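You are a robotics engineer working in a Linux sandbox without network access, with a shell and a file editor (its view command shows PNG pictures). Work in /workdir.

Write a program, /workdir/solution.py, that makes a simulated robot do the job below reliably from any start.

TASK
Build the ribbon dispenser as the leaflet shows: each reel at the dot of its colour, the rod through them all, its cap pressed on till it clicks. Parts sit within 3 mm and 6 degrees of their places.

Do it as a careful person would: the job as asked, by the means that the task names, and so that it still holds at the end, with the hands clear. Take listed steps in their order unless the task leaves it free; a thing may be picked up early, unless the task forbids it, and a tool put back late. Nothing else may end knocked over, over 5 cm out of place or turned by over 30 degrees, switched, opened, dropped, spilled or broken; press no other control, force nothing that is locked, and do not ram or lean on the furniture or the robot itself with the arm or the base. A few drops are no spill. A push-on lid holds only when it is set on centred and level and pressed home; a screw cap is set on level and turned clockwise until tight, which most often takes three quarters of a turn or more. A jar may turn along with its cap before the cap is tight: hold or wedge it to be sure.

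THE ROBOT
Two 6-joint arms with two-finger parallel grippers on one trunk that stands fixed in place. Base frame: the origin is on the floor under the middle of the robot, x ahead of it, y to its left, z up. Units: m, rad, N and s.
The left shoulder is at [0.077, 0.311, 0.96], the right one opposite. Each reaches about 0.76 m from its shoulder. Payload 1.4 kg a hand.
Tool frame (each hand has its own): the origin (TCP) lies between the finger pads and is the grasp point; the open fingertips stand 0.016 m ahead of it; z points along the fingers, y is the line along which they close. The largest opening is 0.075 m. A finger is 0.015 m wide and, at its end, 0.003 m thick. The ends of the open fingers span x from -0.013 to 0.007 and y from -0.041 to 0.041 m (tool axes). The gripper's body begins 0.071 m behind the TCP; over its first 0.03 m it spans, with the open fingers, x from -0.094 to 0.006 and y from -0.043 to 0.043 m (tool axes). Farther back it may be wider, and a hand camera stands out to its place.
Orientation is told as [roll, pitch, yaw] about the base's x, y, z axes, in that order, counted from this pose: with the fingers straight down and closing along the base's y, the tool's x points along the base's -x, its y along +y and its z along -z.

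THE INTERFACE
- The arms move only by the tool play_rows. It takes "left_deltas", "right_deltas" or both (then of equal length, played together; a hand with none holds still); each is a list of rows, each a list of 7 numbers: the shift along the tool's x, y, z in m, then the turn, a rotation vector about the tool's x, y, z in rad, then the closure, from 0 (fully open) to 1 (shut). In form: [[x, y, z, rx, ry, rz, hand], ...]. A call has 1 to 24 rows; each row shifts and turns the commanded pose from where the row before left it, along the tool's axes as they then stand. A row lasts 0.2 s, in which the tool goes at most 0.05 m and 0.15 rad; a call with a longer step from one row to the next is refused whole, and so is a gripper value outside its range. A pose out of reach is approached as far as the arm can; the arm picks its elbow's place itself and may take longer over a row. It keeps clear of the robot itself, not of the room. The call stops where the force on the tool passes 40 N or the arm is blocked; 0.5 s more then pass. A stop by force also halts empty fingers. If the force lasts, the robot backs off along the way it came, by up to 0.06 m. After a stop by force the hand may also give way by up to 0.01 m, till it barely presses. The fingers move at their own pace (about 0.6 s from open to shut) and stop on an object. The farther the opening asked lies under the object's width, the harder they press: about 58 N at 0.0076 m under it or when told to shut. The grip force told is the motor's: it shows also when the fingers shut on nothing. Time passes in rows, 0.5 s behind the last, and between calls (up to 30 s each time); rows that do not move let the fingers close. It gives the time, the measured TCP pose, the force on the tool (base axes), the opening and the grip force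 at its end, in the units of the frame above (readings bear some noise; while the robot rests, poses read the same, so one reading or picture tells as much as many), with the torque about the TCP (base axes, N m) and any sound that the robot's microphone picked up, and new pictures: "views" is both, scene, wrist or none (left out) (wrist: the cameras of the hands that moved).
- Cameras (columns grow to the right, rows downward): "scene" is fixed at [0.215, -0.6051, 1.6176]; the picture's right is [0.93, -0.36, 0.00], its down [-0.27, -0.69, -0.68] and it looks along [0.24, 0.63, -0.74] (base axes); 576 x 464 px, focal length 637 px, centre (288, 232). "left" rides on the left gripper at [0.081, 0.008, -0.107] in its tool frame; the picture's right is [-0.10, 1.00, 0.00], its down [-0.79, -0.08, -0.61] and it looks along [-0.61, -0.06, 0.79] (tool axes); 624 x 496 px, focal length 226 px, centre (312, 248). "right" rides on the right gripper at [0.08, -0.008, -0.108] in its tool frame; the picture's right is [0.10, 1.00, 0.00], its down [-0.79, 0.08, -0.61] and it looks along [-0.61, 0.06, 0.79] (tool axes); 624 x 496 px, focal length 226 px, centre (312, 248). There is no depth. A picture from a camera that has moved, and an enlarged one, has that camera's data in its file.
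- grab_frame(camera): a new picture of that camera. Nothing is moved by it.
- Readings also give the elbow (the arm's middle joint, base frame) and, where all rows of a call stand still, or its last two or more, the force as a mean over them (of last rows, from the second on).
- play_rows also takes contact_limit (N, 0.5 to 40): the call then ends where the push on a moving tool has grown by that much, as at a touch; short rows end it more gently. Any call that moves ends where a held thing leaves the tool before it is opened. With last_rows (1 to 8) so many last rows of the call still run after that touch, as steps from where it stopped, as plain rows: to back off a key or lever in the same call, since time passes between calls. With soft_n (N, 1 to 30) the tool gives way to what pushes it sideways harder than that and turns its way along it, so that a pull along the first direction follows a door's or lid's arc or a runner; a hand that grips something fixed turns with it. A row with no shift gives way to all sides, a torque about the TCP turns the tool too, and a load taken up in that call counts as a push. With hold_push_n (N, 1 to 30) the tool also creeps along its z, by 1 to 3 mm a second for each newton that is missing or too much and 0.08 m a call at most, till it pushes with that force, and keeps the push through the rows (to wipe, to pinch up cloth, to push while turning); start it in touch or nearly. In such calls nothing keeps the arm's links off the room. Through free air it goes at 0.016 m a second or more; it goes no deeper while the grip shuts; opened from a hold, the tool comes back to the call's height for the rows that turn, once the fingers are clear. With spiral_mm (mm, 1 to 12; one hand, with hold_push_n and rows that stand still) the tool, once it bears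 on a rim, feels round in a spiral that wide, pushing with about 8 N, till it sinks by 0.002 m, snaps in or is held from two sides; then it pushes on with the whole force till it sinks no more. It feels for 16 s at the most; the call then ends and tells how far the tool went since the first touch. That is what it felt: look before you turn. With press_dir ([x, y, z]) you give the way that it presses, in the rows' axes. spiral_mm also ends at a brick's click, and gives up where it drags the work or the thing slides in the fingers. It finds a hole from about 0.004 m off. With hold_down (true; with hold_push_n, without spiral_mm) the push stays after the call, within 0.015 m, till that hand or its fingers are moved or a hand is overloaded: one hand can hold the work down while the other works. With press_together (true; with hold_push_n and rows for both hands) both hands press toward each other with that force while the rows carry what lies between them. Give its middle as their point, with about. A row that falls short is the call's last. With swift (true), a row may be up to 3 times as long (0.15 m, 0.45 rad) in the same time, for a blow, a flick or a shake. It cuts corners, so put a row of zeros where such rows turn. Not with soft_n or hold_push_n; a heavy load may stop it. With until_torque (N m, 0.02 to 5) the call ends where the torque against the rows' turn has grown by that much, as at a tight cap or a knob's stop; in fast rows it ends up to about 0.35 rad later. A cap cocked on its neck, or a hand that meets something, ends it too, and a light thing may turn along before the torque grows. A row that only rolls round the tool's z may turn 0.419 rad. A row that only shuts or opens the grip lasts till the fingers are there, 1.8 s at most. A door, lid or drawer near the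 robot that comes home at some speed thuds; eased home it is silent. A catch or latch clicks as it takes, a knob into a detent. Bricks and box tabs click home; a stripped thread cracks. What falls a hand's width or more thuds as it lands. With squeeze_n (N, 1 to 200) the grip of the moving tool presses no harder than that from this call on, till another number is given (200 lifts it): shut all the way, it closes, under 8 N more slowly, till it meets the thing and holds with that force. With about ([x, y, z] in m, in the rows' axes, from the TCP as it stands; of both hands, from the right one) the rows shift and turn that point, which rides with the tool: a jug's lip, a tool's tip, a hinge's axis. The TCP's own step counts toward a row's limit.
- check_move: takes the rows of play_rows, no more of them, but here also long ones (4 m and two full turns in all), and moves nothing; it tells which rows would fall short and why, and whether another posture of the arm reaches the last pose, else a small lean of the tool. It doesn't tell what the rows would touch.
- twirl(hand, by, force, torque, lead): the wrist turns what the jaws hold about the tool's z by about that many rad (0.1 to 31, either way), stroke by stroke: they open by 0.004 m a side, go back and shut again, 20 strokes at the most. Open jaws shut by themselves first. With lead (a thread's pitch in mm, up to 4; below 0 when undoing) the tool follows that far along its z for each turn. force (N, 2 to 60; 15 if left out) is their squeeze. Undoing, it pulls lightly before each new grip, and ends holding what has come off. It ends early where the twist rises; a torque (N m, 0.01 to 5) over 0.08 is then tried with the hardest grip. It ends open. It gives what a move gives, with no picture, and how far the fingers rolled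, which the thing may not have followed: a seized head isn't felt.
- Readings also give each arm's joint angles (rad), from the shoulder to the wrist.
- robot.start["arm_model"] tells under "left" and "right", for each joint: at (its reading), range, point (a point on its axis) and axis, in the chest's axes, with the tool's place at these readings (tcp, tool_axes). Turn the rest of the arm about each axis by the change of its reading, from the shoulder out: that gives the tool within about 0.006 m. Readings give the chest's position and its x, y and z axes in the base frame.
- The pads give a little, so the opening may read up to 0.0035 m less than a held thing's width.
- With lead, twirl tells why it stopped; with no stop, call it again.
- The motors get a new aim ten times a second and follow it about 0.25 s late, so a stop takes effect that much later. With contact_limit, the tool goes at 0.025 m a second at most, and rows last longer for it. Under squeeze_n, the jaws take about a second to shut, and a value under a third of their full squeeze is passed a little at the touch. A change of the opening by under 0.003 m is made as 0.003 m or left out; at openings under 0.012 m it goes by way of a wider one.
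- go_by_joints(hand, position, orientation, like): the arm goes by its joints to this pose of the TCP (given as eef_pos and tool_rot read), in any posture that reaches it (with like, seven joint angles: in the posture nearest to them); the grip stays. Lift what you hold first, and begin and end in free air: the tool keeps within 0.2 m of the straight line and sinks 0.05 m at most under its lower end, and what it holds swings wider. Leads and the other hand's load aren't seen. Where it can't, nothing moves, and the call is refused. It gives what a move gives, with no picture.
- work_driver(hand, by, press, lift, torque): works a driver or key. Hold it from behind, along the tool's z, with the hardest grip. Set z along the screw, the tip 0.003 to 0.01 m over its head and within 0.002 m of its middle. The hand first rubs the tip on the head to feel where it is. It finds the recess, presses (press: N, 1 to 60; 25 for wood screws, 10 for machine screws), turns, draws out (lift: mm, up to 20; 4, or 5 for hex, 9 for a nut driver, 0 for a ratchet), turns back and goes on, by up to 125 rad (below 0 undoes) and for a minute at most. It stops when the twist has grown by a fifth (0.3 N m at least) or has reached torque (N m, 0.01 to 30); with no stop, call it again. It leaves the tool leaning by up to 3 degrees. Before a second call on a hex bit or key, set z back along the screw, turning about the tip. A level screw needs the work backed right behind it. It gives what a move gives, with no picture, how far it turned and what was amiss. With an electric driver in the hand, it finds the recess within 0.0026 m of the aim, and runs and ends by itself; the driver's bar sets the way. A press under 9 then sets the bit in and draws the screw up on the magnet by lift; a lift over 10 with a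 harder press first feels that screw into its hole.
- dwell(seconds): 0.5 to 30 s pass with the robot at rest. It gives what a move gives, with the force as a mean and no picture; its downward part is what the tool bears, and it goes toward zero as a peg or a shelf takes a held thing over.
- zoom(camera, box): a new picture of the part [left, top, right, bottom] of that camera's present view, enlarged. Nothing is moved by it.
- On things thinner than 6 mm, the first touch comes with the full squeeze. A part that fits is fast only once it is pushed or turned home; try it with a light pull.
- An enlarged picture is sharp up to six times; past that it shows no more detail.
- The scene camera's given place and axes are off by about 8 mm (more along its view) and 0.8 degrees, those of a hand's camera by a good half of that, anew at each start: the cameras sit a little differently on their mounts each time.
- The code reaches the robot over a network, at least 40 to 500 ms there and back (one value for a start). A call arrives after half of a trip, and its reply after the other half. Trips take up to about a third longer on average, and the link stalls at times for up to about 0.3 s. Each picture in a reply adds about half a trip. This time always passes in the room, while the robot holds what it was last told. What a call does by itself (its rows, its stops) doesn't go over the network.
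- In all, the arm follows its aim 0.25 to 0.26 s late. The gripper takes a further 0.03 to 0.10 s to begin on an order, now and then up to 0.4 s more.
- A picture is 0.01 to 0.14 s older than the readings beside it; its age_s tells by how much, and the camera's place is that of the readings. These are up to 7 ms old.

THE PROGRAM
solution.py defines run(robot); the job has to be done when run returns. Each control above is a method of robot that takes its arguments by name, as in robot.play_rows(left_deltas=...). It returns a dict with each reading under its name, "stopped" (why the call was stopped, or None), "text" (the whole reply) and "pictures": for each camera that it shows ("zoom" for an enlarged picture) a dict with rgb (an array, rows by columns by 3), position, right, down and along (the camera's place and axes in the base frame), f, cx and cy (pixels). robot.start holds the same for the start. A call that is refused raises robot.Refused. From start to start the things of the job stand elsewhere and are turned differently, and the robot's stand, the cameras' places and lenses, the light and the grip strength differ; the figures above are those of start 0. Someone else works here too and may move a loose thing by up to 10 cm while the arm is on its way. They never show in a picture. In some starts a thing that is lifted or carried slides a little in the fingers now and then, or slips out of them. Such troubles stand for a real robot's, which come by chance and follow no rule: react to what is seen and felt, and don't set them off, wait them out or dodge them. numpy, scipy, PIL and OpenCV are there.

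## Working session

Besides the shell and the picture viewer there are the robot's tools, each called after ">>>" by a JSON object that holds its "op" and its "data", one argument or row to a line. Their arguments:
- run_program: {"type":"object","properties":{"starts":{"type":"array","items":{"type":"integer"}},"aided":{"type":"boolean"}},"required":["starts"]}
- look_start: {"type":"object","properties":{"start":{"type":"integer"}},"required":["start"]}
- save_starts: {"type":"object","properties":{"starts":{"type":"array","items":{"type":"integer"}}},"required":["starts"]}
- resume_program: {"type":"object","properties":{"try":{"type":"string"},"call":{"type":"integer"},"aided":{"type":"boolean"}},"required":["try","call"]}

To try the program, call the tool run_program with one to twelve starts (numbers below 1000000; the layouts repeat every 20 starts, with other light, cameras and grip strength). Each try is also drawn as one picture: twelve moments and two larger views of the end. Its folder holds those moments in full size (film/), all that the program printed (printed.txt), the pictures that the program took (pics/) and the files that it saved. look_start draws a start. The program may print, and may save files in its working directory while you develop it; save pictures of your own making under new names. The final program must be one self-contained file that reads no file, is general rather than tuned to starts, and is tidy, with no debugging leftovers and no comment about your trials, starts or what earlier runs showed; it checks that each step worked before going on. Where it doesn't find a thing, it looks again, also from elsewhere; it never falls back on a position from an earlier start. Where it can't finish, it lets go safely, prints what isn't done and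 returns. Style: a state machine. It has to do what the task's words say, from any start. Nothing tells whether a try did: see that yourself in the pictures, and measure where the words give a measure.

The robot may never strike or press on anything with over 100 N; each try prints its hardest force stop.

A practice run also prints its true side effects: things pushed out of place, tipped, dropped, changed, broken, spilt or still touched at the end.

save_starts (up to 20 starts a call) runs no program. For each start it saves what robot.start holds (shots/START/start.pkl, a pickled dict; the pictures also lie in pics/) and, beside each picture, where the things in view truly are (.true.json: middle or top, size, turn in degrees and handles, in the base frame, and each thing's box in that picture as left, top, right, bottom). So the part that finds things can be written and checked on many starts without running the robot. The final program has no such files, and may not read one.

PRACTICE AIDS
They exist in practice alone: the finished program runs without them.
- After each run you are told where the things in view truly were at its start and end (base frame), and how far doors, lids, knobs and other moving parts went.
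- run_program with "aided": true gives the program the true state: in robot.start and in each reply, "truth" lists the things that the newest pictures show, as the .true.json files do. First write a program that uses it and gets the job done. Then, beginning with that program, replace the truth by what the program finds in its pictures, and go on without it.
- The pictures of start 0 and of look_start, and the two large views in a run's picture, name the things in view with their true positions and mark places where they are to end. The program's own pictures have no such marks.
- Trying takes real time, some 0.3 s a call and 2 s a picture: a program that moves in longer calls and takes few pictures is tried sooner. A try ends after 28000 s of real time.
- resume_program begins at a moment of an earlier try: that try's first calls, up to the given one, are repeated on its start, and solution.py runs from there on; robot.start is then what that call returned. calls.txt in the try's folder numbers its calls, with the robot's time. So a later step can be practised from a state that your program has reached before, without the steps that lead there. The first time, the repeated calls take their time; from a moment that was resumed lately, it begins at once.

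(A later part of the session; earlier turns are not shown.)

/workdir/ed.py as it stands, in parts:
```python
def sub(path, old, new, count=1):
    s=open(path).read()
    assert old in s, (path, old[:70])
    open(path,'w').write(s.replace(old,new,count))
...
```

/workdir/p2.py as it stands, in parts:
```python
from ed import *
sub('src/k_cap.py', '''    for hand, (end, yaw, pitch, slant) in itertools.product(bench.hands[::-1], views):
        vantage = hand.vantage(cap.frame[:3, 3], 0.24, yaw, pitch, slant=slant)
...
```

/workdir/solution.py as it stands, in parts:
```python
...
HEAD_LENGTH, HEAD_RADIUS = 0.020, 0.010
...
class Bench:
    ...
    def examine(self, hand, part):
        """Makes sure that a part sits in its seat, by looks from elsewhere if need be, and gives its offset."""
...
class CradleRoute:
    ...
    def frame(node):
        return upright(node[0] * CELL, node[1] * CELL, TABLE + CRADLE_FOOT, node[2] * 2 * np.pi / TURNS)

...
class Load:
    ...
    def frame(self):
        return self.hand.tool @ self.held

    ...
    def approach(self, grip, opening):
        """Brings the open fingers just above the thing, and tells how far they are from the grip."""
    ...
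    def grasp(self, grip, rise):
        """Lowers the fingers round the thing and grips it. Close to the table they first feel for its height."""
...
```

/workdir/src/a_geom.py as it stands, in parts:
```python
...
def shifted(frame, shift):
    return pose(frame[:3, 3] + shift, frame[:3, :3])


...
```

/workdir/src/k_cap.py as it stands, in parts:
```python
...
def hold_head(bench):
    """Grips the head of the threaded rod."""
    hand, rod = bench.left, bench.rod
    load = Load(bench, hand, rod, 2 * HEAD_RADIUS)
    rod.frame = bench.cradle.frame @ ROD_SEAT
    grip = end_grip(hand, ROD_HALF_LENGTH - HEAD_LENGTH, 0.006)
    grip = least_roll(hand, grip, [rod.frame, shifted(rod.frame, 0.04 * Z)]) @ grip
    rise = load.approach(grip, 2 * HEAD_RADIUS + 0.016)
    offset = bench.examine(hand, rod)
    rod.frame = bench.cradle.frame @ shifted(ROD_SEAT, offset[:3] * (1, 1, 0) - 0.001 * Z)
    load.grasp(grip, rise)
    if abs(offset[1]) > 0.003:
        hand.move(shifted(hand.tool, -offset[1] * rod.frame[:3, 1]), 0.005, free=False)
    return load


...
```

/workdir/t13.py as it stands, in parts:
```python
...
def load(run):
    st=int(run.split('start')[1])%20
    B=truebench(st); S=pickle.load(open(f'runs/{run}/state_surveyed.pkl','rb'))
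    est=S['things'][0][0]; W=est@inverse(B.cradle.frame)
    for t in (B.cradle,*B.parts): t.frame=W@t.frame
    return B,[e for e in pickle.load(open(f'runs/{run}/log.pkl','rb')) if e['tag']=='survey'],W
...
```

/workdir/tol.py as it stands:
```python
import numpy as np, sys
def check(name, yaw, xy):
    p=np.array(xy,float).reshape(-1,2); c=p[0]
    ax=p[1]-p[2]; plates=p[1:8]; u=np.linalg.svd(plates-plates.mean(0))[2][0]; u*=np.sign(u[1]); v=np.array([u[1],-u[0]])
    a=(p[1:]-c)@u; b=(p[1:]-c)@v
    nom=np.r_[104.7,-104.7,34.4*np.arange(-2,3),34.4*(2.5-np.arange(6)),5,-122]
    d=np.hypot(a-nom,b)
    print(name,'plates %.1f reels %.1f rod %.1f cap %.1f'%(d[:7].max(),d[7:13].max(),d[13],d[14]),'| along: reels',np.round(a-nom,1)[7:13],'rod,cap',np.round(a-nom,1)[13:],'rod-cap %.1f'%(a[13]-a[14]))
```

```bash
cd /workdir && cat final.py build.sh ed.py; cat src/i_plates.py
```

```text
"""final.py: concatenates src, strips the dev calls, normalises blank lines, lints, writes solution.py"""
import ast, builtins, glob, re, symtable, sys
text = ''.join(open(p).read() for p in sorted(glob.glob('/workdir/src/*.py')))
out = []
for line in text.split('\n'):
    s = line.strip()
    if re.match(r'(note|show|keep)\(|def say\(|if sighting.score < 0.7: keep\(|for view in views: show\(', s):
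        if s.startswith('def say(') and out[-1] == '': out.pop()
        continue
    out.append(re.sub(r'; say\(.*\)$', '', line).rstrip())
text = '\n'.join(out)
text = re.sub(r'\n{4,}', '\n\n\n', text)
text = re.sub(r'\n+(# -{20,})', r'\n\n\n\1', text)
text = text.strip('\n') + '\n'
tree = ast.parse(text)
top = symtable.symtable(text, 's', 'exec')
defined = {s.get_name() for s in top.get_symbols() if s.is_assigned() or s.is_imported() or s.is_namespace()}
def walk(t):
    yield t
    for c in t.get_children(): yield from walk(c)
used = set()
for t in walk(top):
    for s in t.get_symbols():
        if s.is_referenced() and (s.is_global() or t is top):
            used.add(s.get_name())
            if s.get_name() not in defined and not hasattr(builtins, s.get_name()): print('UNDEFINED', s.get_name(), t.get_name())
print('unused globals', sorted(defined - used - {'run'}))
for f in ast.walk(tree):
    if isinstance(f, ast.FunctionDef):
        names = [n for n in ast.walk(f) if isinstance(n, ast.Name)]
        loads = {n.id for n in names if isinstance(n.ctx, ast.Load)}
        un = ({n.id for n in names if isinstance(n.ctx, ast.Store)} | {a.arg for a in f.args.args}) - loads - {'_', 'self'}
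        if un: print('unused locals', f.name, un)
attrs = [n for n in ast.walk(tree) if isinstance(n, ast.Attribute)]
read = {n.attr for n in attrs if isinstance(n.ctx, ast.Load)}
meth = {f.name for c in ast.walk(tree) if isinstance(c, ast.ClassDef) for f in c.body if isinstance(f, ast.FunctionDef)}
print('unused attrs', sorted(({n.attr for n in attrs if isinstance(n.ctx, ast.Store)} | meth) - read - {'__init__'}))
for k, l in enumerate(text.split('\n'), 1):
    if len(l) > 120: print('long', k, len(l), l.strip()[:70])
open(sys.argv[1] if len(sys.argv) > 1 else '/workdir/solution.py', 'w').write(text)
print(text.count('\n'), 'lines')
#!/bin/bash
# build.sh [experiment file]
cd /workdir; if [ -n "$1" ]; then cat src/[a-y]_*.py devlog.py "$@" > solution.py; else cat src/*.py > solution.py; fi; python3 -c "import ast;ast.parse(open('solution.py').read())"
def sub(path, old, new, count=1):
    s=open(path).read()
    assert old in s, (path, old[:70])
    open(path,'w').write(s.replace(old,new,count))
def cut(path, start, end, new):
    s=open(path).read(); a=s.index(start); b=s.index(end,a) if end else len(s)
    open(path,'w').write(s[:a]+new+s[b:])


# ---------------------------------------------------------------- plates and reels

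SLOT_DEPTH = WALL_TOP - FLOOR_TOP
TILT = 0.14
# Where the plate's lower corner is aimed at each attempt: across the cradle, and along it toward the hand.
SLOT_AIMS = ((1, 0), (1, 1), (3, 2), (0, 0), (1, -1.5), (3, 1), (0, 2.5), (4, 0), (2, 3), (2, -3))
REEL_ROLLS = (0.0, 0.1, -0.1, 0.2, -0.2, 0.3, -0.3)
BAY_AIMS = (0, 0, 1.5, -1.5, 3, -3)


def push_into_slot(load, across, along):
    """Feels for the slot with one corner, leans that on the wall, sets the plate upright and pushes it home."""
    hand, slot = load.hand, load.bench.seat_of(load.thing)
    corner = load.thing.shape.bounds[0] * (1, 0, 1)

    def poised(across, along, depth, tilt):
        return load.tool_for(slot @ pose(corner + (across, along, SLOT_DEPTH - depth)) @ rolled(tilt) @ pose(-corner))

    def sink(*where):
        hand.move(poised(*where), 0.004, free=False)
        load.check()
        note("   sink", mm(where[:3]), mm(place(inverse(slot) @ load.frame, corner) - corner), mm(rotation_vector((inverse(slot) @ load.frame)[:3, :3])).round(), hand.force)

    def depth(point):
        return SLOT_DEPTH + corner[2] - place(inverse(slot) @ load.frame, point)[2]

    hand.move(poised(across, along, -0.004, TILT), 0.008)
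    hand.settle(poised(across, along, -0.004, TILT), (0.0015, 0.0008, 0.003), place(load.held, corner))
    note("   hover", mm(place(inverse(slot) @ load.frame, corner) - corner))
    for aside in (0.0, 0.003, -0.003):
        sink(across, along + aside * hand.outward, 0.008, TILT)
        if depth(corner) > 0.004:
            along = place(inverse(slot) @ load.frame, corner)[1]
            sink(-0.004, along, 0.009, TILT)
            sink(-0.004, along, 0.014, 0.0)
            if depth(corner * Z) > 0.004:
                sink(0, along, SLOT_DEPTH + 0.009, 0.0)
            break
    if depth(corner * Z) > SLOT_DEPTH - 0.003:
        return True
    sink(0, 0, -0.012, TILT)
    return False


def slot_plate(bench, plate):
    """Takes a board or divider to its slot, where the other hand's camera measures how it is held."""
    low, high = plate.shape.bounds
    width = high[1] - low[1]
    hand, grip, _ = plan_face_grip(bench, plate, high[2] - 0.018, width + 0.02)
    load = Load(bench, hand, plate, width)
    load.take(grip, width + 0.02)
    above = bench.seat_of(plate) @ pose((SLOT_DEPTH + 0.022) * Z) @ rolled(TILT)
    if hand.outward * (hand.tool[1, 3] - above[1, 3]) < 0:
        load.carry(shifted(above, 0.04 * Z))
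    bench.watch(bench.other(hand), place(bench.seat_of(plate), 0.015 * Z))
    load.carry(above)
    for aim in np.array(SLOT_AIMS) * (1, hand.outward) / 1000:
        own = load.sight_cradle()
        load.measure([load.side_view(), own], IN_HAND)
        if push_into_slot(load, *aim):
            hand.relax()
            load.release(0.01)
            return bench.examine(hand, plate)
    raise Setback(f"the {plate.name} does not go into its slot")


def lay_reel(bench, reel):
    """Lowers a reel between its plates as far as the fingers can follow, and lets it settle."""
    depth = 0.009
    hand, grip, roll = plan_face_grip(bench, reel, REEL_RADIUS - depth, REEL_WIDTH + 0.02, REEL_ROLLS)
    load = Load(bench, hand, reel, REEL_WIDTH)
    plate_top = FLOOR_TOP + (BOARD_HEIGHT if abs(reel.seat[1, 3]) > 2 * PITCH else DIVIDER_HEIGHT) - AXIS_HEIGHT
    lowest = plate_top - REEL_RADIUS + depth + 0.003

    def poised(along, height):
        return bench.seat_of(reel) @ pose((0, along, height)) @ roll

    def height():
        return (inverse(bench.seat_of(reel)) @ load.frame)[2, 3]

    load.take(grip, REEL_WIDTH + 0.02)
    bench.other(hand).give_way(poised(0, 0))
    load.carry(poised(0, plate_top + REEL_RADIUS + 0.014))
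    for along in np.array(BAY_AIMS) / 1000:
        load.sight_cradle()
        hover = min(plate_top + REEL_RADIUS + 0.002, height())
        hand.move(load.tool_for(poised(along, hover)), 0.008)
        hand.settle(load.tool_for(poised(along, hover)), (0.003, 0.0008, 0.004), load.held[:3, 3])
        note("   hover", mm(difference(load.frame, poised(0, 0))))
        for level in np.linspace(hover, lowest, int((hover - lowest) / 0.011) + 2)[1:]:
            hand.move(load.tool_for(poised(along * (level > plate_top), level)), 0.006, free=False)
            load.check()
            note("   low", mm(difference(load.frame, poised(0, 0))), mm(level), hand.force)
            if height() > level + 0.007:
                break
        if height() < lowest + 0.007:
            load.release(0.006)
            return bench.examine(hand, reel)
        hand.move(load.tool_for(poised(0, height() + 0.007)), 0.006, free=False)
    raise Setback(f"the {reel.name} does not go into its bay")
```

```bash
cd /workdir && head -c 1500 m069.py; echo; python3 m069.py; python3 m067.py; ls runs/069_start112; cat runs/069_start112/printed.txt
```

```text
from tol import check
check(111,0,[393,17,394,121,393,-88,393,-52,393,-17,393,17,394,51,393,86,394,103,393,69,393,35,393,1,393,-34,393,-70,395,22,394,-104])
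check(112,0,[393,15,392,119,394,-90,393,-54,393,-20,392,14,392,49,391,84,391,99,392,67,392,32,393,-2,393,-36,394,-72,394,19,396,-107])
check(113,0,[393,-16,391,89,396,-120,395,-84,394,-50,393,-15,392,19,391,53,391,69,392,36,392,2,393,-32,394,-66,395,-103,394,-11,397,-137])
check(114,0,[387,-19,390,86,385,-123,386,-88,386,-53,387,-18,388,16,389,50,389,67,389,34,388,0,387,-35,386,-70,386,-103,387,-14,385,-140])
check(115,0,[443,25,438,129,448,-79,446,-43,445,-9,443,25,441,59,439,93,439,111,440,77,442,43,443,10,445,-27,447,-61,443,31,449,-95])
check(116,0,[438,24,441,128,435,-81,437,-45,437,-11,438,24,439,58,440,92,441,108,440,75,439,42,438,7,437,-28,436,-63,439,29,436,-97])
check(117,0,[385,2,387,106,383,-103,384,-67,384,-33,385,2,386,36,387,70,387,88,386,55,385,20,384,-17,384,-49,383,-84,386,6,383,-119])
check(118,0,[361,4,354,108,368,-100,365,-65,363,-31,361,4,358,38,356,72,355,88,358,54,360,20,362,-13,365,-50,367,-84,362,8,370,-117])
check(119,0,[433,3,440,107,425,-101,429,-65,431,-31,433,3,435,38,438,72,439,87,437,54,434,21,432,-13,430,-48,427,-81,433,7,424,-118])
check(140,0,[533,-15,535,90,532,-119,532,-83,533,-49,534,-14,533,20,534,54,534,70,534,37,533,1,533,-32,532,-65,532,-101,534,-9,532,-135])
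check(122,0,[341,20,340,124,343,-84,342,-48,341,-15,341,20,340,54,340,89,340,104,341,72,341,37,341,2,342,-33,342,-66,341,2
111 plates 0.9 reels 1.2 rod 2.0 cap 1.8 | along: reels [ 0.   0.4  0.8  1.2  0.6 -1. ] rod,cap [0. 1.] rod-cap 126.0
112 plates 1.4 reels 2.2 rod 1.5 cap 1.6 | along: reels [-2.   0.4 -0.2  0.2  0.6 -1. ] rod,cap [-1. -0.] rod-cap 126.0
113 plates 1.0 reels 1.6 rod 1.1 cap 1.3 | along: reels [-1.   0.4  0.8  1.2  1.6 -1. ] rod,cap [-0.   0.9] rod-cap 126.0
114 plates 1.0 reels 2.2 rod 0.1 cap 1.3 | along: reels [0.  1.4 1.8 1.2 0.6 2. ] rod,cap [-0.  1.] rod-cap 126.0
115 plates 0.9 reels 2.3 rod 1.0 cap 1.9 | along: reels [ 0.1  0.5  0.8  2.2 -0.4 -0.1] rod,cap [1.  1.9] rod-cap 126.1
116 plates 0.9 reels 2.1 rod 0.9 cap 1.6 | along: reels [-1.9 -0.6  0.8  0.2 -0.4 -1. ] rod,cap [0. 1.] rod-cap 126.0
117 plates 1.0 reels 1.9 rod 1.3 cap 1.1 | along: reels [ 0.   1.4  0.8 -1.8  0.6 -0. ] rod,cap [-1.  1.] rod-cap 125.0
118 plates 0.8 reels 2.6 rod 1.7 cap 1.1 | along: reels [-1.8 -1.5 -1.2  0.2 -2.5 -2.2] rod,cap [-1.1  0.7] rod-cap 125.3
119 plates 1.0 reels 1.8 rod 1.0 cap 0.9 | along: reels [-1.8 -0.4  0.8  1.2  0.5  1.8] rod,cap [-1.   0.7] rod-cap 125.3
140 plates 1.4 reels 1.6 rod 1.4 cap 2.1 | along: reels [-1.   0.4 -1.2  0.2  1.6 -0. ] rod,cap [1. 2.] rod-cap 126.0
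122 plates 0.9 reels 2.0 rod 1.0 cap 2.1 | along: reels [-2.   0.4 -0.2 -0.8 -1.4 -0. ] rod,cap [1. 2.] rod-cap 126.0
129 plates 1.3 reels 1.6 rod 1.0 cap 0.6 | along: reels [ 0.  -0.6  0.8  1.2  1.6 -0. ] rod,cap [-1. -0.] rod-cap 126.0
101 plates 1.0 reels 2.2 rod 1.3 cap 0.5 | along: reels [0.  0.4 1.8 2.2 1.6 1. ] rod,cap [-1. -0.] rod-cap 126.1
102 plates 0.7 reels 2.6 rod 1.4 cap 1.0 | along: reels [-2.  -2.6 -0.2  0.2 -1.4 -0. ] rod,cap [-1.  0.] rod-cap 126.0
103 plates 1.0 reels 2.6 rod 0.9 cap 1.2 | along: reels [ 0.   0.4 -1.2 -0.8  2.6 -0. ] rod,cap [0.  0.9] rod-cap 126.1
104 plates 1.5 reels 2.2 rod 0.1 cap 2.0 | along: reels [ 1.   0.4  1.8  2.2  1.6 -0. ] rod,cap [-0.  2.] rod-cap 125.0
105 plates 1.3 reels 2.3 rod 2.2 cap 1.1 | along: reels [-1.   0.4  0.8  1.2 -0.4  2. ] rod,cap [-1.  0.] rod-cap 126.0
106 plates 1.0 reels 2.2 rod 0.8 cap 2.1 | along: reels [-0.9  0.4  1.8  0.2  1.6 -2. ] rod,cap [0. 2.] rod-cap 125.1
107 plates 1.3 reels 2.6 rod 1.7 cap 2.4 | along: reels [ 0.1 -1.5 -0.2  1.2  2.6 -0.1] rod,cap [0.1 1.9] rod-cap 125.2
108 plates 1.3 reels 1.0 rod 1.4 cap 0.6 | along: reels [-1.   0.4  0.8  0.2  0.6 -1. ] rod,cap [-1. -0.] rod-cap 126.0
109 plates 0.9 reels 1.4 rod 1.3 cap 1.0 | along: reels [-0.9  1.4 -0.2  1.2  0.6 -1.1] rod,cap [-1.   0.9] rod-cap 125.1
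110 plates 1.0 reels 1.4 rod 1.0 cap 1.0 | along: reels [1.  0.4 0.8 0.2 0.6 0. ] rod,cap [0. 1.] rod-cap 126.0
120 plates 0.8 reels 2.0 rod 0.1 cap 1.2 | along: reels [-2.   1.4 -0.2 -1.8  0.6 -0. ] rod,cap [-0.  1.] rod-cap 126.0
135 plates 0.9 reels 1.8 rod 1.0 cap 1.1 | along: reels [0.1 0.5 1.8 0.2 0.6 0.9] rod,cap [-1.   0.8] rod-cap 125.2
calls.txt
film
film.png
pics
printed.txt
solution.py
Setback: the rod is not between the fingers.
The dispenser is built.
```

```bash
cd /workdir && cp -r src src_ctx11 && python3 - <<'E'
from ed import sub
p='src/k_cap.py'
sub(p,'''    """Grips the head of the threaded rod."""
''','''    """Grips the head of the threaded rod. The fingers come down well clear of the end board, and then slant in."""
''')
sub(p,'''    rise = load.approach(grip, 2 * HEAD_RADIUS + 0.016)
    offset = bench.examine(hand, rod)
''','''    aside = 0.012 * Y
    rise = load.approach(shifted(grip, aside), 2 * HEAD_RADIUS + 0.016)
    offset = bench.examine(hand, rod)
''')
sub(p,'''    load.grasp(grip, rise)
    if abs(offset[1])''','''    load.grasp(grip, rise + rod.frame[:3, :3] @ aside)
    if abs(offset[1])''')
E
grep -n "def shifted" -A4 src/a_geom.py; python3 final.py && diff solution.py solution_068.py; cp solution.py solution_071.py
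```

```text
52:def shifted(frame, shift):
53-    return pose(frame[:3, 3] + shift, frame[:3, :3])
54-
55-
56-def nudged(frame, step):
unused globals []
unused attrs []
2256 lines
1928c1928
<     """Grips the head of the threaded rod. The fingers come down well clear of the end board, and then slant in."""
---
>     """Grips the head of the threaded rod."""
1934,1935c1934
<     aside = 0.012 * Y
<     rise = load.approach(shifted(grip, aside), 2 * HEAD_RADIUS + 0.016)
---
>     rise = load.approach(grip, 2 * HEAD_RADIUS + 0.016)
1938c1937
<     load.grasp(grip, rise + rod.frame[:3, :3] @ aside)
---
>     load.grasp(grip, rise)
```

>>> {"op": "run_program", "data": {
  "starts": [141,142,143,144,145,146,147,148,149,150,151,152]
}}

```text
start 141: the program ran to its end; ended at 941 s after 681 calls; force stops 0; side effects: none; picture: runs/071_start141/film.png
truly, at the start (base frame, m): dispenser cradle middle [0.526, 0.102, 0.755], turned 14.0 degrees; end board middle [0.54, 0.24, 0.773], turned -90.0 degrees; end board middle [0.54, -0.14, 0.773], turned -90.0 degrees; divider middle [0.355, -0.14, 0.767], turned -90.0 degrees; divider middle [0.355, -0.195, 0.767], turned -90.0 degrees; divider middle [0.355, -0.25, 0.767], turned -90.0 degrees; divider middle [0.45, -0.17, 0.767], turned -90.0 degrees; divider middle [0.45, -0.225, 0.767], turned -90.0 degrees; red satin reel middle [0.45, 0.302, 0.765], turned 180.0 degrees; orange satin reel middle [0.355, 0.24, 0.765], turned 180.0 degrees; yellow satin reel middle [0.45, 0.364, 0.765], turned 180.0 degrees; green satin reel middle [0.355, 0.364, 0.765], turned 180.0 degrees; blue satin reel middle [0.45, 0.24, 0.765], turned 180.0 degrees; purple satin reel middle [0.355, 0.302, 0.765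], turned 180.0 degrees; reel rod middle [0.355, 0.055, 0.756], turned -90.0 degrees; rod cap middle [0.54, -0.23, 0.749], turned 90.0 degrees
truly, at the end (base frame, m): dispenser cradle middle [0.445, 0.021, 0.755], turned -91.0 degrees; end board middle [0.448, 0.125, 0.787], turned -91.0 degrees; end board middle [0.442, -0.083, 0.787], turned -91.0 degrees; divider middle [0.443, -0.048, 0.781], turned -91.0 degrees; divider middle [0.444, -0.013, 0.781], turned -91.0 degrees; divider middle [0.445, 0.021, 0.781], turned -91.0 degrees; divider middle [0.446, 0.055, 0.781], turned -91.0 degrees; divider middle [0.447, 0.089, 0.781], turned -91.0 degrees; red satin reel middle [0.447, 0.106, 0.783], turned 179.0 degrees; orange satin reel middle [0.446, 0.073, 0.782], turned -123.0 degrees; yellow satin reel middle [0.445, 0.039, 0.783], turned 179.0 degrees; green satin reel middle [0.444, 0.004, 0.783], turned -1.0 degrees; blue satin reel middle [0.444, -0.03, 0.783], turned -1.0 degrees; purple satin reel middle [0.443, -0.066, 0.783], turned -1.0 degrees; reel rod middle [0.446, 0.025, 0.782], turned 179.0 degrees; rod cap middle [0.443, -0.1, 0.782], turned -1.0 degrees
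The dispenser is built.

start 142: the program ran to its end; ended at 946 s after 594 calls; force stops 0; side effects: none; picture: runs/071_start142/film.png
truly, at the start (base frame, m): dispenser cradle middle [0.431, 0.014, 0.755], turned -42.0 degrees; end board middle [0.44, 0.24, 0.773], turned -90.0 degrees; end board middle [0.44, -0.14, 0.773], turned -90.0 degrees; divider middle [0.255, -0.14, 0.767], turned -90.0 degrees; divider middle [0.255, -0.195, 0.767], turned -90.0 degrees; divider middle [0.255, -0.25, 0.767], turned -90.0 degrees; divider middle [0.35, -0.17, 0.767], turned -90.0 degrees; divider middle [0.35, -0.225, 0.767], turned -90.0 degrees; red satin reel middle [0.35, 0.302, 0.765], turned 180.0 degrees; orange satin reel middle [0.255, 0.24, 0.765], turned 180.0 degrees; yellow satin reel middle [0.35, 0.364, 0.765], turned 180.0 degrees; green satin reel middle [0.255, 0.364, 0.765], turned 180.0 degrees; blue satin reel middle [0.35, 0.24, 0.765], turned 180.0 degrees; purple satin reel middle [0.255, 0.302, 0.765], turned 180.0 degrees; reel rod middle [0.255, 0.055, 0.756], turned -90.0 degrees; rod cap middle [0.44, -0.23, 0.749], turned 90.0 degrees
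truly, at the end (base frame, m): dispenser cradle middle [0.347, 0.012, 0.755], turned -91.0 degrees; end board middle [0.348, 0.116, 0.787], turned -91.0 degrees; end board middle [0.346, -0.093, 0.787], turned -91.0 degrees; divider middle [0.346, -0.057, 0.781], turned -91.0 degrees; divider middle [0.346, -0.023, 0.781], turned -91.0 degrees; divider middle [0.347, 0.012, 0.781], turned -91.0 degrees; divider middle [0.347, 0.046, 0.781], turned -91.0 degrees; divider middle [0.348, 0.081, 0.781], turned -91.0 degrees; red satin reel middle [0.348, 0.097, 0.782], turned -175.0 degrees; orange satin reel middle [0.348, 0.062, 0.783], turned 179.0 degrees; yellow satin reel middle [0.347, 0.029, 0.782], turned 179.0 degrees; green satin reel middle [0.347, -0.005, 0.783], turned 179.0 degrees; blue satin reel middle [0.347, -0.038, 0.782], turned -1.0 degrees; purple satin reel middle [0.346, -0.074, 0.783], turned 179.0 degrees; reel rod middle [0.348, 0.017, 0.782], turned 179.0 degrees; rod cap middle [0.347, -0.109, 0.782], turned 179.0 degrees
The dispenser is built.

start 143: the program ran to its end; ended at 995 s after 676 calls; force stops 0; side effects: none; picture: runs/071_start143/film.png
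truly, at the start (base frame, m): dispenser cradle middle [0.531, 0.042, 0.755], turned 55.0 degrees; end board middle [0.54, 0.24, 0.773], turned -90.0 degrees; end board middle [0.54, -0.14, 0.773], turned -90.0 degrees; divider middle [0.355, -0.14, 0.767], turned -90.0 degrees; divider middle [0.355, -0.195, 0.767], turned -90.0 degrees; divider middle [0.355, -0.25, 0.767], turned -90.0 degrees; divider middle [0.45, -0.17, 0.767], turned -90.0 degrees; divider middle [0.45, -0.225, 0.767], turned -90.0 degrees; red satin reel middle [0.45, 0.302, 0.765], turned 180.0 degrees; orange satin reel middle [0.355, 0.24, 0.765], turned 180.0 degrees; yellow satin reel middle [0.45, 0.364, 0.765], turned 180.0 degrees; green satin reel middle [0.355, 0.364, 0.765], turned 180.0 degrees; blue satin reel middle [0.45, 0.24, 0.765], turned 180.0 degrees; purple satin reel middle [0.355, 0.302, 0.765], turned 180.0 degrees; reel rod middle [0.355, 0.055, 0.756], turned -90.0 degrees; rod cap middle [0.54, -0.23, 0.749], turned 90.0 degrees
truly, at the end (base frame, m): dispenser cradle middle [0.444, 0.012, 0.755], turned -91.0 degrees; end board middle [0.446, 0.116, 0.787], turned -91.0 degrees; end board middle [0.442, -0.092, 0.787], turned -91.0 degrees; divider middle [0.443, -0.056, 0.781], turned -91.0 degrees; divider middle [0.443, -0.022, 0.781], turned -91.0 degrees; divider middle [0.444, 0.012, 0.781], turned -91.0 degrees; divider middle [0.444, 0.046, 0.781], turned -91.0 degrees; divider middle [0.445, 0.08, 0.781], turned -91.0 degrees; red satin reel middle [0.445, 0.099, 0.783], turned 179.0 degrees; orange satin reel middle [0.445, 0.065, 0.783], turned 179.0 degrees; yellow satin reel middle [0.444, 0.029, 0.782], turned 179.0 degrees; green satin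 reel middle [0.443, -0.007, 0.782], turned -30.0 degrees; blue satin reel middle [0.443, -0.039, 0.783], turned -1.0 degrees; purple satin reel middle [0.442, -0.075, 0.783], turned -1.0 degrees; reel rod middle [0.445, 0.017, 0.782], turned -1.0 degrees; rod cap middle [0.443, -0.109, 0.782], turned 178.0 degrees
The dispenser is built.

start 144: the program ran to its end; ended at 1041 s after 687 calls; force stops 0; side effects: none; picture: runs/071_start144/film.png
truly, at the start (base frame, m): dispenser cradle middle [0.391, 0.021, 0.755], turned 77.0 degrees; end board middle [0.44, 0.24, 0.773], turned -90.0 degrees; end board middle [0.44, -0.14, 0.773], turned -90.0 degrees; divider middle [0.255, -0.14, 0.767], turned -90.0 degrees; divider middle [0.255, -0.195, 0.767], turned -90.0 degrees; divider middle [0.255, -0.25, 0.767], turned -90.0 degrees; divider middle [0.35, -0.17, 0.767], turned -90.0 degrees; divider middle [0.35, -0.225, 0.767], turned -90.0 degrees; red satin reel middle [0.35, 0.302, 0.765], turned -180.0 degrees; orange satin reel middle [0.255, 0.24, 0.765], turned -180.0 degrees; yellow satin reel middle [0.35, 0.364, 0.765], turned -180.0 degrees; green satin reel middle [0.255, 0.364, 0.765], turned -180.0 degrees; blue satin reel middle [0.35, 0.24, 0.765], turned -180.0 degrees; purple satin reel middle [0.255, 0.302, 0.765], turned -180.0 degrees; reel rod middle [0.255, 0.055, 0.756], turned -90.0 degrees; rod cap middle [0.44, -0.23, 0.749], turned 90.0 degrees
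truly, at the end (base frame, m): dispenser cradle middle [0.362, 0.016, 0.755], turned -94.0 degrees; end board middle [0.369, 0.12, 0.787], turned -94.0 degrees; end board middle [0.355, -0.088, 0.787], turned -94.0 degrees; divider middle [0.357, -0.052, 0.781], turned -94.0 degrees; divider middle [0.359, -0.018, 0.781], turned -94.0 degrees; divider middle [0.362, 0.016, 0.781], turned -94.0 degrees; divider middle [0.364, 0.051, 0.781], turned -94.0 degrees; divider middle [0.366, 0.085, 0.781], turned -94.0 degrees; red satin reel middle [0.368, 0.101, 0.783], turned 176.0 degrees; orange satin reel middle [0.366, 0.067, 0.782], turned -72.0 degrees; yellow satin reel middle [0.363, 0.033, 0.782], turned -72.0 degrees; green satin reel middle [0.361, 0.0, 0.782], turned -72.0 degrees; blue satin reel middle [0.359, -0.034, 0.782], turned -166.0 degrees; purple satin reel middle [0.356, -0.07, 0.783], turned 176.0 degrees; reel rod middle [0.362, 0.021, 0.782], turned -4.0 degrees; rod cap middle [0.353, -0.104, 0.782], turned -4.0 degrees
The dispenser is built.

start 145: the program ran to its end; ended at 960 s after 696 calls; force stops 0; side effects: none; picture: runs/071_start145/film.png
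truly, at the start (base frame, m): dispenser cradle middle [0.515, 0.045, 0.755], turned -145.0 degrees; end board middle [0.54, 0.24, 0.773], turned -90.0 degrees; end board middle [0.54, -0.14, 0.773], turned -90.0 degrees; divider middle [0.355, -0.14, 0.767], turned -90.0 degrees; divider middle [0.355, -0.195, 0.767], turned -90.0 degrees; divider middle [0.355, -0.25, 0.767], turned -90.0 degrees; divider middle [0.45, -0.17, 0.767], turned -90.0 degrees; divider middle [0.45, -0.225, 0.767], turned -90.0 degrees; red satin reel middle [0.45, 0.302, 0.765], turned 180.0 degrees; orange satin reel middle [0.355, 0.24, 0.765], turned 180.0 degrees; yellow satin reel middle [0.45, 0.364, 0.765], turned 180.0 degrees; green satin reel middle [0.355, 0.364, 0.765], turned 180.0 degrees; blue satin reel middle [0.45, 0.24, 0.765], turned 180.0 degrees; purple satin reel middle [0.355, 0.302, 0.765], turned 180.0 degrees; reel rod middle [0.355, 0.055, 0.756], turned -90.0 degrees; rod cap middle [0.54, -0.23, 0.749], turned 90.0 degrees
truly, at the end (base frame, m): dispenser cradle middle [0.437, 0.01, 0.755], turned -91.0 degrees; end board middle [0.439, 0.115, 0.787], turned -91.0 degrees; end board middle [0.436, -0.094, 0.787], turned -91.0 degrees; divider middle [0.436, -0.058, 0.781], turned -91.0 degrees; divider middle [0.436, -0.024, 0.781], turned -91.0 degrees; divider middle [0.437, 0.011, 0.781], turned -91.0 degrees; divider middle [0.437, 0.045, 0.781], turned -91.0 degrees; divider middle [0.438, 0.079, 0.781], turned -91.0 degrees; red satin reel middle [0.438, 0.097, 0.783], turned 179.0 degrees; orange satin reel middle [0.438, 0.06, 0.783], turned 179.0 degrees; yellow satin reel middle [0.437, 0.03, 0.783], turned 179.0 degrees; green satin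 reel middle [0.437, -0.006, 0.782], turned -117.0 degrees; blue satin reel middle [0.436, -0.041, 0.783], turned -1.0 degrees; purple satin reel middle [0.435, -0.077, 0.783], turned -1.0 degrees; reel rod middle [0.438, 0.015, 0.782], turned 179.0 degrees; rod cap middle [0.436, -0.111, 0.782], turned -1.0 degrees
The dispenser is built.

start 146: the program ran to its end; ended at 1017 s after 673 calls; force stops 0; side effects: none; picture: runs/071_start146/film.png
truly, at the start (base frame, m): dispenser cradle middle [0.473, -0.021, 0.755], turned 14.0 degrees; end board middle [0.49, 0.24, 0.773], turned -90.0 degrees; end board middle [0.49, -0.14, 0.773], turned -90.0 degrees; divider middle [0.305, -0.14, 0.767], turned -90.0 degrees; divider middle [0.305, -0.195, 0.767], turned -90.0 degrees; divider middle [0.305, -0.25, 0.767], turned -90.0 degrees; divider middle [0.4, -0.17, 0.767], turned -90.0 degrees; divider middle [0.4, -0.225, 0.767], turned -90.0 degrees; red satin reel middle [0.4, 0.302, 0.765], turned 180.0 degrees; orange satin reel middle [0.305, 0.24, 0.765], turned 180.0 degrees; yellow satin reel middle [0.4, 0.364, 0.765], turned 180.0 degrees; green satin reel middle [0.305, 0.364, 0.765], turned 180.0 degrees; blue satin reel middle [0.4, 0.24, 0.765], turned 180.0 degrees; purple satin reel middle [0.305, 0.302, 0.765], turned 180.0 degrees; reel rod middle [0.305, 0.055, 0.756], turned -90.0 degrees; rod cap middle [0.49, -0.23, 0.749], turned 90.0 degrees
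truly, at the end (base frame, m): dispenser cradle middle [0.384, 0.016, 0.755], turned -92.0 degrees; end board middle [0.388, 0.12, 0.787], turned -92.0 degrees; end board middle [0.38, -0.088, 0.787], turned -92.0 degrees; divider middle [0.382, -0.052, 0.781], turned -92.0 degrees; divider middle [0.383, -0.018, 0.781], turned -92.0 degrees; divider middle [0.384, 0.016, 0.781], turned -92.0 degrees; divider middle [0.385, 0.05, 0.781], turned -92.0 degrees; divider middle [0.386, 0.085, 0.781], turned -92.0 degrees; red satin reel middle [0.387, 0.101, 0.782], turned 178.0 degrees; orange satin reel middle [0.386, 0.068, 0.782], turned -2.0 degrees; yellow satin reel middle [0.385, 0.034, 0.783], turned 178.0 degrees; green satin reel middle [0.384, 0.0, 0.783], turned 178.0 degrees; blue satin reel middle [0.383, -0.035, 0.782], turned 178.0 degrees; purple satin reel middle [0.381, -0.068, 0.782], turned -2.0 degrees; reel rod middle [0.384, 0.02, 0.782], turned 177.0 degrees; rod cap middle [0.378, -0.106, 0.782], turned 0.0 degrees
The dispenser is built.

start 147: the program ran to its end; ended at 1031 s after 664 calls; force stops 0; side effects: none; picture: runs/071_start147/film.png
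truly, at the start (base frame, m): dispenser cradle middle [0.513, -0.006, 0.755], turned -21.0 degrees; end board middle [0.54, 0.19, 0.773], turned -90.0 degrees; end board middle [0.54, -0.19, 0.773], turned -90.0 degrees; divider middle [0.355, -0.19, 0.767], turned -90.0 degrees; divider middle [0.355, -0.245, 0.767], turned -90.0 degrees; divider middle [0.355, -0.3, 0.767], turned -90.0 degrees; divider middle [0.45, -0.22, 0.767], turned -90.0 degrees; divider middle [0.45, -0.275, 0.767], turned -90.0 degrees; red satin reel middle [0.45, 0.252, 0.765], turned 180.0 degrees; orange satin reel middle [0.355, 0.19, 0.765], turned 180.0 degrees; yellow satin reel middle [0.45, 0.314, 0.765], turned 180.0 degrees; green satin reel middle [0.355, 0.314, 0.765], turned 180.0 degrees; blue satin reel middle [0.45, 0.19, 0.765], turned 180.0 degrees; purple satin reel middle [0.355, 0.252, 0.765], turned 180.0 degrees; reel rod middle [0.355, 0.005, 0.756], turned -90.0 degrees; rod cap middle [0.54, -0.28, 0.749], turned 90.0 degrees
truly, at the end (base frame, m): dispenser cradle middle [0.437, 0.016, 0.755], turned -93.0 degrees; end board middle [0.443, 0.12, 0.787], turned -93.0 degrees; end board middle [0.43, -0.088, 0.787], turned -93.0 degrees; divider middle [0.432, -0.053, 0.781], turned -93.0 degrees; divider middle [0.434, -0.018, 0.781], turned -93.0 degrees; divider middle [0.436, 0.016, 0.781], turned -93.0 degrees; divider middle [0.438, 0.05, 0.781], turned -93.0 degrees; divider middle [0.441, 0.085, 0.781], turned -93.0 degrees; red satin reel middle [0.441, 0.101, 0.782], turned 177.0 degrees; orange satin reel middle [0.439, 0.066, 0.782], turned -3.0 degrees; yellow satin reel middle [0.437, 0.031, 0.783], turned 177.0 degrees; green satin reel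 middle [0.435, -0.003, 0.782], turned 177.0 degrees; blue satin reel middle [0.434, -0.036, 0.783], turned -3.0 degrees; purple satin reel middle [0.431, -0.072, 0.782], turned -3.0 degrees; reel rod middle [0.438, 0.021, 0.782], turned 176.0 degrees; rod cap middle [0.43, -0.104, 0.782], turned 176.0 degrees
The dispenser is built.

start 148: the program ran to its end; ended at 1067 s after 635 calls; force stops 0; side effects: none; picture: runs/071_start148/film.png
truly, at the start (base frame, m): dispenser cradle middle [0.416, 0.002, 0.755], turned 87.0 degrees; end board middle [0.44, 0.19, 0.773], turned -90.0 degrees; end board middle [0.44, -0.19, 0.773], turned -90.0 degrees; divider middle [0.255, -0.19, 0.767], turned -90.0 degrees; divider middle [0.255, -0.245, 0.767], turned -90.0 degrees; divider middle [0.255, -0.3, 0.767], turned -90.0 degrees; divider middle [0.35, -0.22, 0.767], turned -90.0 degrees; divider middle [0.35, -0.275, 0.767], turned -90.0 degrees; red satin reel middle [0.35, 0.252, 0.765], turned -180.0 degrees; orange satin reel middle [0.255, 0.19, 0.765], turned -180.0 degrees; yellow satin reel middle [0.35, 0.314, 0.765], turned -180.0 degrees; green satin reel middle [0.255, 0.314, 0.765], turned -180.0 degrees; blue satin reel middle [0.35, 0.19, 0.765], turned -180.0 degrees; purple satin reel middle [0.255, 0.252, 0.765], turned -180.0 degrees; reel rod middle [0.255, 0.005, 0.756], turned -90.0 degrees; rod cap middle [0.44, -0.28, 0.749], turned 90.0 degrees
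truly, at the end (base frame, m): dispenser cradle middle [0.359, -0.013, 0.755], turned -89.0 degrees; end board middle [0.357, 0.091, 0.787], turned -89.0 degrees; end board middle [0.361, -0.118, 0.787], turned -89.0 degrees; divider middle [0.36, -0.081, 0.781], turned -89.0 degrees; divider middle [0.359, -0.047, 0.781], turned -89.0 degrees; divider middle [0.359, -0.013, 0.781], turned -89.0 degrees; divider middle [0.359, 0.021, 0.781], turned -89.0 degrees; divider middle [0.357, 0.056, 0.781], turned -89.0 degrees; red satin reel middle [0.357, 0.072, 0.783], turned 1.0 degrees; orange satin reel middle [0.358, 0.039, 0.782], turned -93.0 degrees; yellow satin reel middle [0.359, 0.006, 0.783], turned -179.0 degrees; green satin reel middle [0.359, -0.032, 0.782], turned 1.0 degrees; blue satin reel middle [0.36, -0.065, 0.782], turned -94.0 degrees; purple satin reel middle [0.361, -0.1, 0.783], turned 1.0 degrees; reel rod middle [0.359, -0.009, 0.782], turned -179.0 degrees; rod cap middle [0.361, -0.135, 0.782], turned -179.0 degrees
The dispenser is built.

start 149: the program ran to its end; ended at 1030 s after 671 calls; force stops 0; side effects: none; picture: runs/071_start149/film.png
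truly, at the start (base frame, m): dispenser cradle middle [0.463, 0.055, 0.755], turned 106.0 degrees; end board middle [0.44, 0.24, 0.773], turned -90.0 degrees; end board middle [0.44, -0.14, 0.773], turned -90.0 degrees; divider middle [0.255, -0.14, 0.767], turned -90.0 degrees; divider middle [0.255, -0.195, 0.767], turned -90.0 degrees; divider middle [0.255, -0.25, 0.767], turned -90.0 degrees; divider middle [0.35, -0.17, 0.767], turned -90.0 degrees; divider middle [0.35, -0.225, 0.767], turned -90.0 degrees; red satin reel middle [0.35, 0.302, 0.765], turned 180.0 degrees; orange satin reel middle [0.255, 0.24, 0.765], turned 180.0 degrees; yellow satin reel middle [0.35, 0.364, 0.765], turned 180.0 degrees; green satin reel middle [0.255, 0.364, 0.765], turned 180.0 degrees; blue satin reel middle [0.35, 0.24, 0.765], turned 180.0 degrees; purple satin reel middle [0.255, 0.302, 0.765], turned 180.0 degrees; reel rod middle [0.255, 0.055, 0.756], turned -90.0 degrees; rod cap middle [0.44, -0.23, 0.749], turned 90.0 degrees
truly, at the end (base frame, m): dispenser cradle middle [0.362, 0.018, 0.755], turned -90.0 degrees; end board middle [0.363, 0.122, 0.787], turned -90.0 degrees; end board middle [0.362, -0.087, 0.787], turned -90.0 degrees; divider middle [0.362, -0.051, 0.781], turned -90.0 degrees; divider middle [0.362, -0.017, 0.781], turned -90.0 degrees; divider middle [0.362, 0.018, 0.781], turned -90.0 degrees; divider middle [0.362, 0.052, 0.781], turned -90.0 degrees; divider middle [0.362, 0.087, 0.781], turned -90.0 degrees; red satin reel middle [0.362, 0.102, 0.783], turned 180.0 degrees; orange satin reel middle [0.362, 0.071, 0.782], turned 0.0 degrees; yellow satin reel middle [0.362, 0.036, 0.782], turned 180.0 degrees; green satin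 reel middle [0.362, -0.001, 0.783], turned 180.0 degrees; blue satin reel middle [0.362, -0.033, 0.782], turned 180.0 degrees; purple satin reel middle [0.362, -0.068, 0.783], turned 180.0 degrees; reel rod middle [0.363, 0.023, 0.782], turned 0.0 degrees; rod cap middle [0.362, -0.103, 0.782], turned 179.0 degrees
The dispenser is built.

start 150: the program ran to its end; ended at 828 s after 561 calls; force stops 0; side effects: none; picture: runs/071_start150/film.png
truly, at the start (base frame, m): dispenser cradle middle [0.406, 0.005, 0.755], turned -82.0 degrees; end board middle [0.44, 0.19, 0.773], turned -90.0 degrees; end board middle [0.44, -0.19, 0.773], turned -90.0 degrees; divider middle [0.255, -0.19, 0.767], turned -90.0 degrees; divider middle [0.255, -0.245, 0.767], turned -90.0 degrees; divider middle [0.255, -0.3, 0.767], turned -90.0 degrees; divider middle [0.35, -0.22, 0.767], turned -90.0 degrees; divider middle [0.35, -0.275, 0.767], turned -90.0 degrees; red satin reel middle [0.35, 0.252, 0.765], turned -180.0 degrees; orange satin reel middle [0.255, 0.19, 0.765], turned -180.0 degrees; yellow satin reel middle [0.35, 0.314, 0.765], turned -180.0 degrees; green satin reel middle [0.255, 0.314, 0.765], turned -180.0 degrees; blue satin reel middle [0.35, 0.19, 0.765], turned -180.0 degrees; purple satin reel middle [0.255, 0.252, 0.765], turned -180.0 degrees; reel rod middle [0.255, 0.005, 0.756], turned -90.0 degrees; rod cap middle [0.44, -0.28, 0.749], turned 90.0 degrees
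truly, at the end (base frame, m): dispenser cradle middle [0.347, -0.027, 0.755], turned -89.0 degrees; end board middle [0.347, 0.077, 0.787], turned -89.0 degrees; end board middle [0.349, -0.131, 0.787], turned -89.0 degrees; divider middle [0.348, -0.095, 0.781], turned -89.0 degrees; divider middle [0.348, -0.061, 0.781], turned -89.0 degrees; divider middle [0.347, -0.027, 0.781], turned -89.0 degrees; divider middle [0.347, 0.007, 0.781], turned -89.0 degrees; divider middle [0.347, 0.042, 0.781], turned -89.0 degrees; red satin reel middle [0.346, 0.058, 0.783], turned -179.0 degrees; orange satin reel middle [0.347, 0.026, 0.782], turned -179.0 degrees; yellow satin reel middle [0.347, -0.01, 0.783], turned 1.0 degrees; green satin reel middle [0.348, -0.045, 0.783], turned -179.0 degrees; blue satin reel middle [0.348, -0.08, 0.783], turned 1.0 degrees; purple satin reel middle [0.348, -0.113, 0.783], turned 1.0 degrees; reel rod middle [0.348, -0.021, 0.782], turned -180.0 degrees; rod cap middle [0.349, -0.147, 0.782], turned 1.0 degrees
The dispenser is built.

start 151: the program ran to its end; ended at 914 s after 657 calls; force stops 0; side effects: none; picture: runs/071_start151/film.png
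truly, at the start (base frame, m): dispenser cradle middle [0.49, 0.012, 0.755], turned 92.0 degrees; end board middle [0.49, 0.24, 0.773], turned -90.0 degrees; end board middle [0.49, -0.14, 0.773], turned -90.0 degrees; divider middle [0.305, -0.14, 0.767], turned -90.0 degrees; divider middle [0.305, -0.195, 0.767], turned -90.0 degrees; divider middle [0.305, -0.25, 0.767], turned -90.0 degrees; divider middle [0.4, -0.17, 0.767], turned -90.0 degrees; divider middle [0.4, -0.225, 0.767], turned -90.0 degrees; red satin reel middle [0.4, 0.302, 0.765], turned 180.0 degrees; orange satin reel middle [0.305, 0.24, 0.765], turned 180.0 degrees; yellow satin reel middle [0.4, 0.364, 0.765], turned 180.0 degrees; green satin reel middle [0.305, 0.364, 0.765], turned 180.0 degrees; blue satin reel middle [0.4, 0.24, 0.765], turned 180.0 degrees; purple satin reel middle [0.305, 0.302, 0.765], turned 180.0 degrees; reel rod middle [0.305, 0.055, 0.756], turned -90.0 degrees; rod cap middle [0.49, -0.23, 0.749], turned 90.0 degrees
truly, at the end (base frame, m): dispenser cradle middle [0.391, 0.019, 0.755], turned -91.0 degrees; end board middle [0.393, 0.123, 0.787], turned -91.0 degrees; end board middle [0.389, -0.085, 0.787], turned -91.0 degrees; divider middle [0.39, -0.05, 0.781], turned -91.0 degrees; divider middle [0.39, -0.015, 0.781], turned -91.0 degrees; divider middle [0.391, 0.019, 0.781], turned -91.0 degrees; divider middle [0.392, 0.053, 0.781], turned -91.0 degrees; divider middle [0.392, 0.088, 0.781], turned -91.0 degrees; red satin reel middle [0.393, 0.105, 0.783], turned 179.0 degrees; orange satin reel middle [0.392, 0.071, 0.782], turned -107.0 degrees; yellow satin reel middle [0.391, 0.038, 0.783], turned 179.0 degrees; green satin reel middle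 [0.391, 0.001, 0.783], turned 179.0 degrees; blue satin reel middle [0.39, -0.035, 0.782], turned 87.0 degrees; purple satin reel middle [0.389, -0.066, 0.782], turned 179.0 degrees; reel rod middle [0.392, 0.023, 0.782], turned 179.0 degrees; rod cap middle [0.39, -0.103, 0.782], turned 179.0 degrees
The dispenser is built.

start 152: the program ran to its end; ended at 1012 s after 708 calls; force stops 0; side effects: none; picture: runs/071_start152/film.png
truly, at the start (base frame, m): dispenser cradle middle [0.476, 0.028, 0.755], turned 132.0 degrees; end board middle [0.49, 0.24, 0.773], turned -90.0 degrees; end board middle [0.49, -0.14, 0.773], turned -90.0 degrees; divider middle [0.305, -0.14, 0.767], turned -90.0 degrees; divider middle [0.305, -0.195, 0.767], turned -90.0 degrees; divider middle [0.305, -0.25, 0.767], turned -90.0 degrees; divider middle [0.4, -0.17, 0.767], turned -90.0 degrees; divider middle [0.4, -0.225, 0.767], turned -90.0 degrees; red satin reel middle [0.4, 0.302, 0.765], turned 180.0 degrees; orange satin reel middle [0.305, 0.24, 0.765], turned 180.0 degrees; yellow satin reel middle [0.4, 0.364, 0.765], turned 180.0 degrees; green satin reel middle [0.305, 0.364, 0.765], turned 180.0 degrees; blue satin reel middle [0.4, 0.24, 0.765], turned 180.0 degrees; purple satin reel middle [0.305, 0.302, 0.765], turned 180.0 degrees; reel rod middle [0.305, 0.055, 0.756], turned -90.0 degrees; rod cap middle [0.49, -0.23, 0.749], turned 90.0 degrees
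truly, at the end (base frame, m): dispenser cradle middle [0.396, 0.012, 0.755], turned -89.0 degrees; end board middle [0.394, 0.116, 0.787], turned -89.0 degrees; end board middle [0.399, -0.093, 0.787], turned -89.0 degrees; divider middle [0.397, -0.057, 0.781], turned -89.0 degrees; divider middle [0.396, -0.022, 0.781], turned -89.0 degrees; divider middle [0.395, 0.012, 0.781], turned -89.0 degrees; divider middle [0.395, 0.046, 0.781], turned -89.0 degrees; divider middle [0.394, 0.08, 0.781], turned -89.0 degrees; red satin reel middle [0.394, 0.098, 0.783], turned -179.0 degrees; orange satin reel middle [0.395, 0.061, 0.782], turned -137.0 degrees; yellow satin reel middle [0.395, 0.03, 0.782], turned -179.0 degrees; green satin reel middle [0.396, -0.005, 0.782], turned -156.0 degrees; blue satin reel middle [0.397, -0.04, 0.782], turned -178.0 degrees; purple satin reel middle [0.398, -0.075, 0.783], turned 1.0 degrees; reel rod middle [0.397, 0.016, 0.782], turned -179.0 degrees; rod cap middle [0.4, -0.11, 0.782], turned -179.0 degrees
Setback: the left hand was stopped on its way.
Setback: the blue reel has slipped out of the fingers.
The dispenser is built.
```

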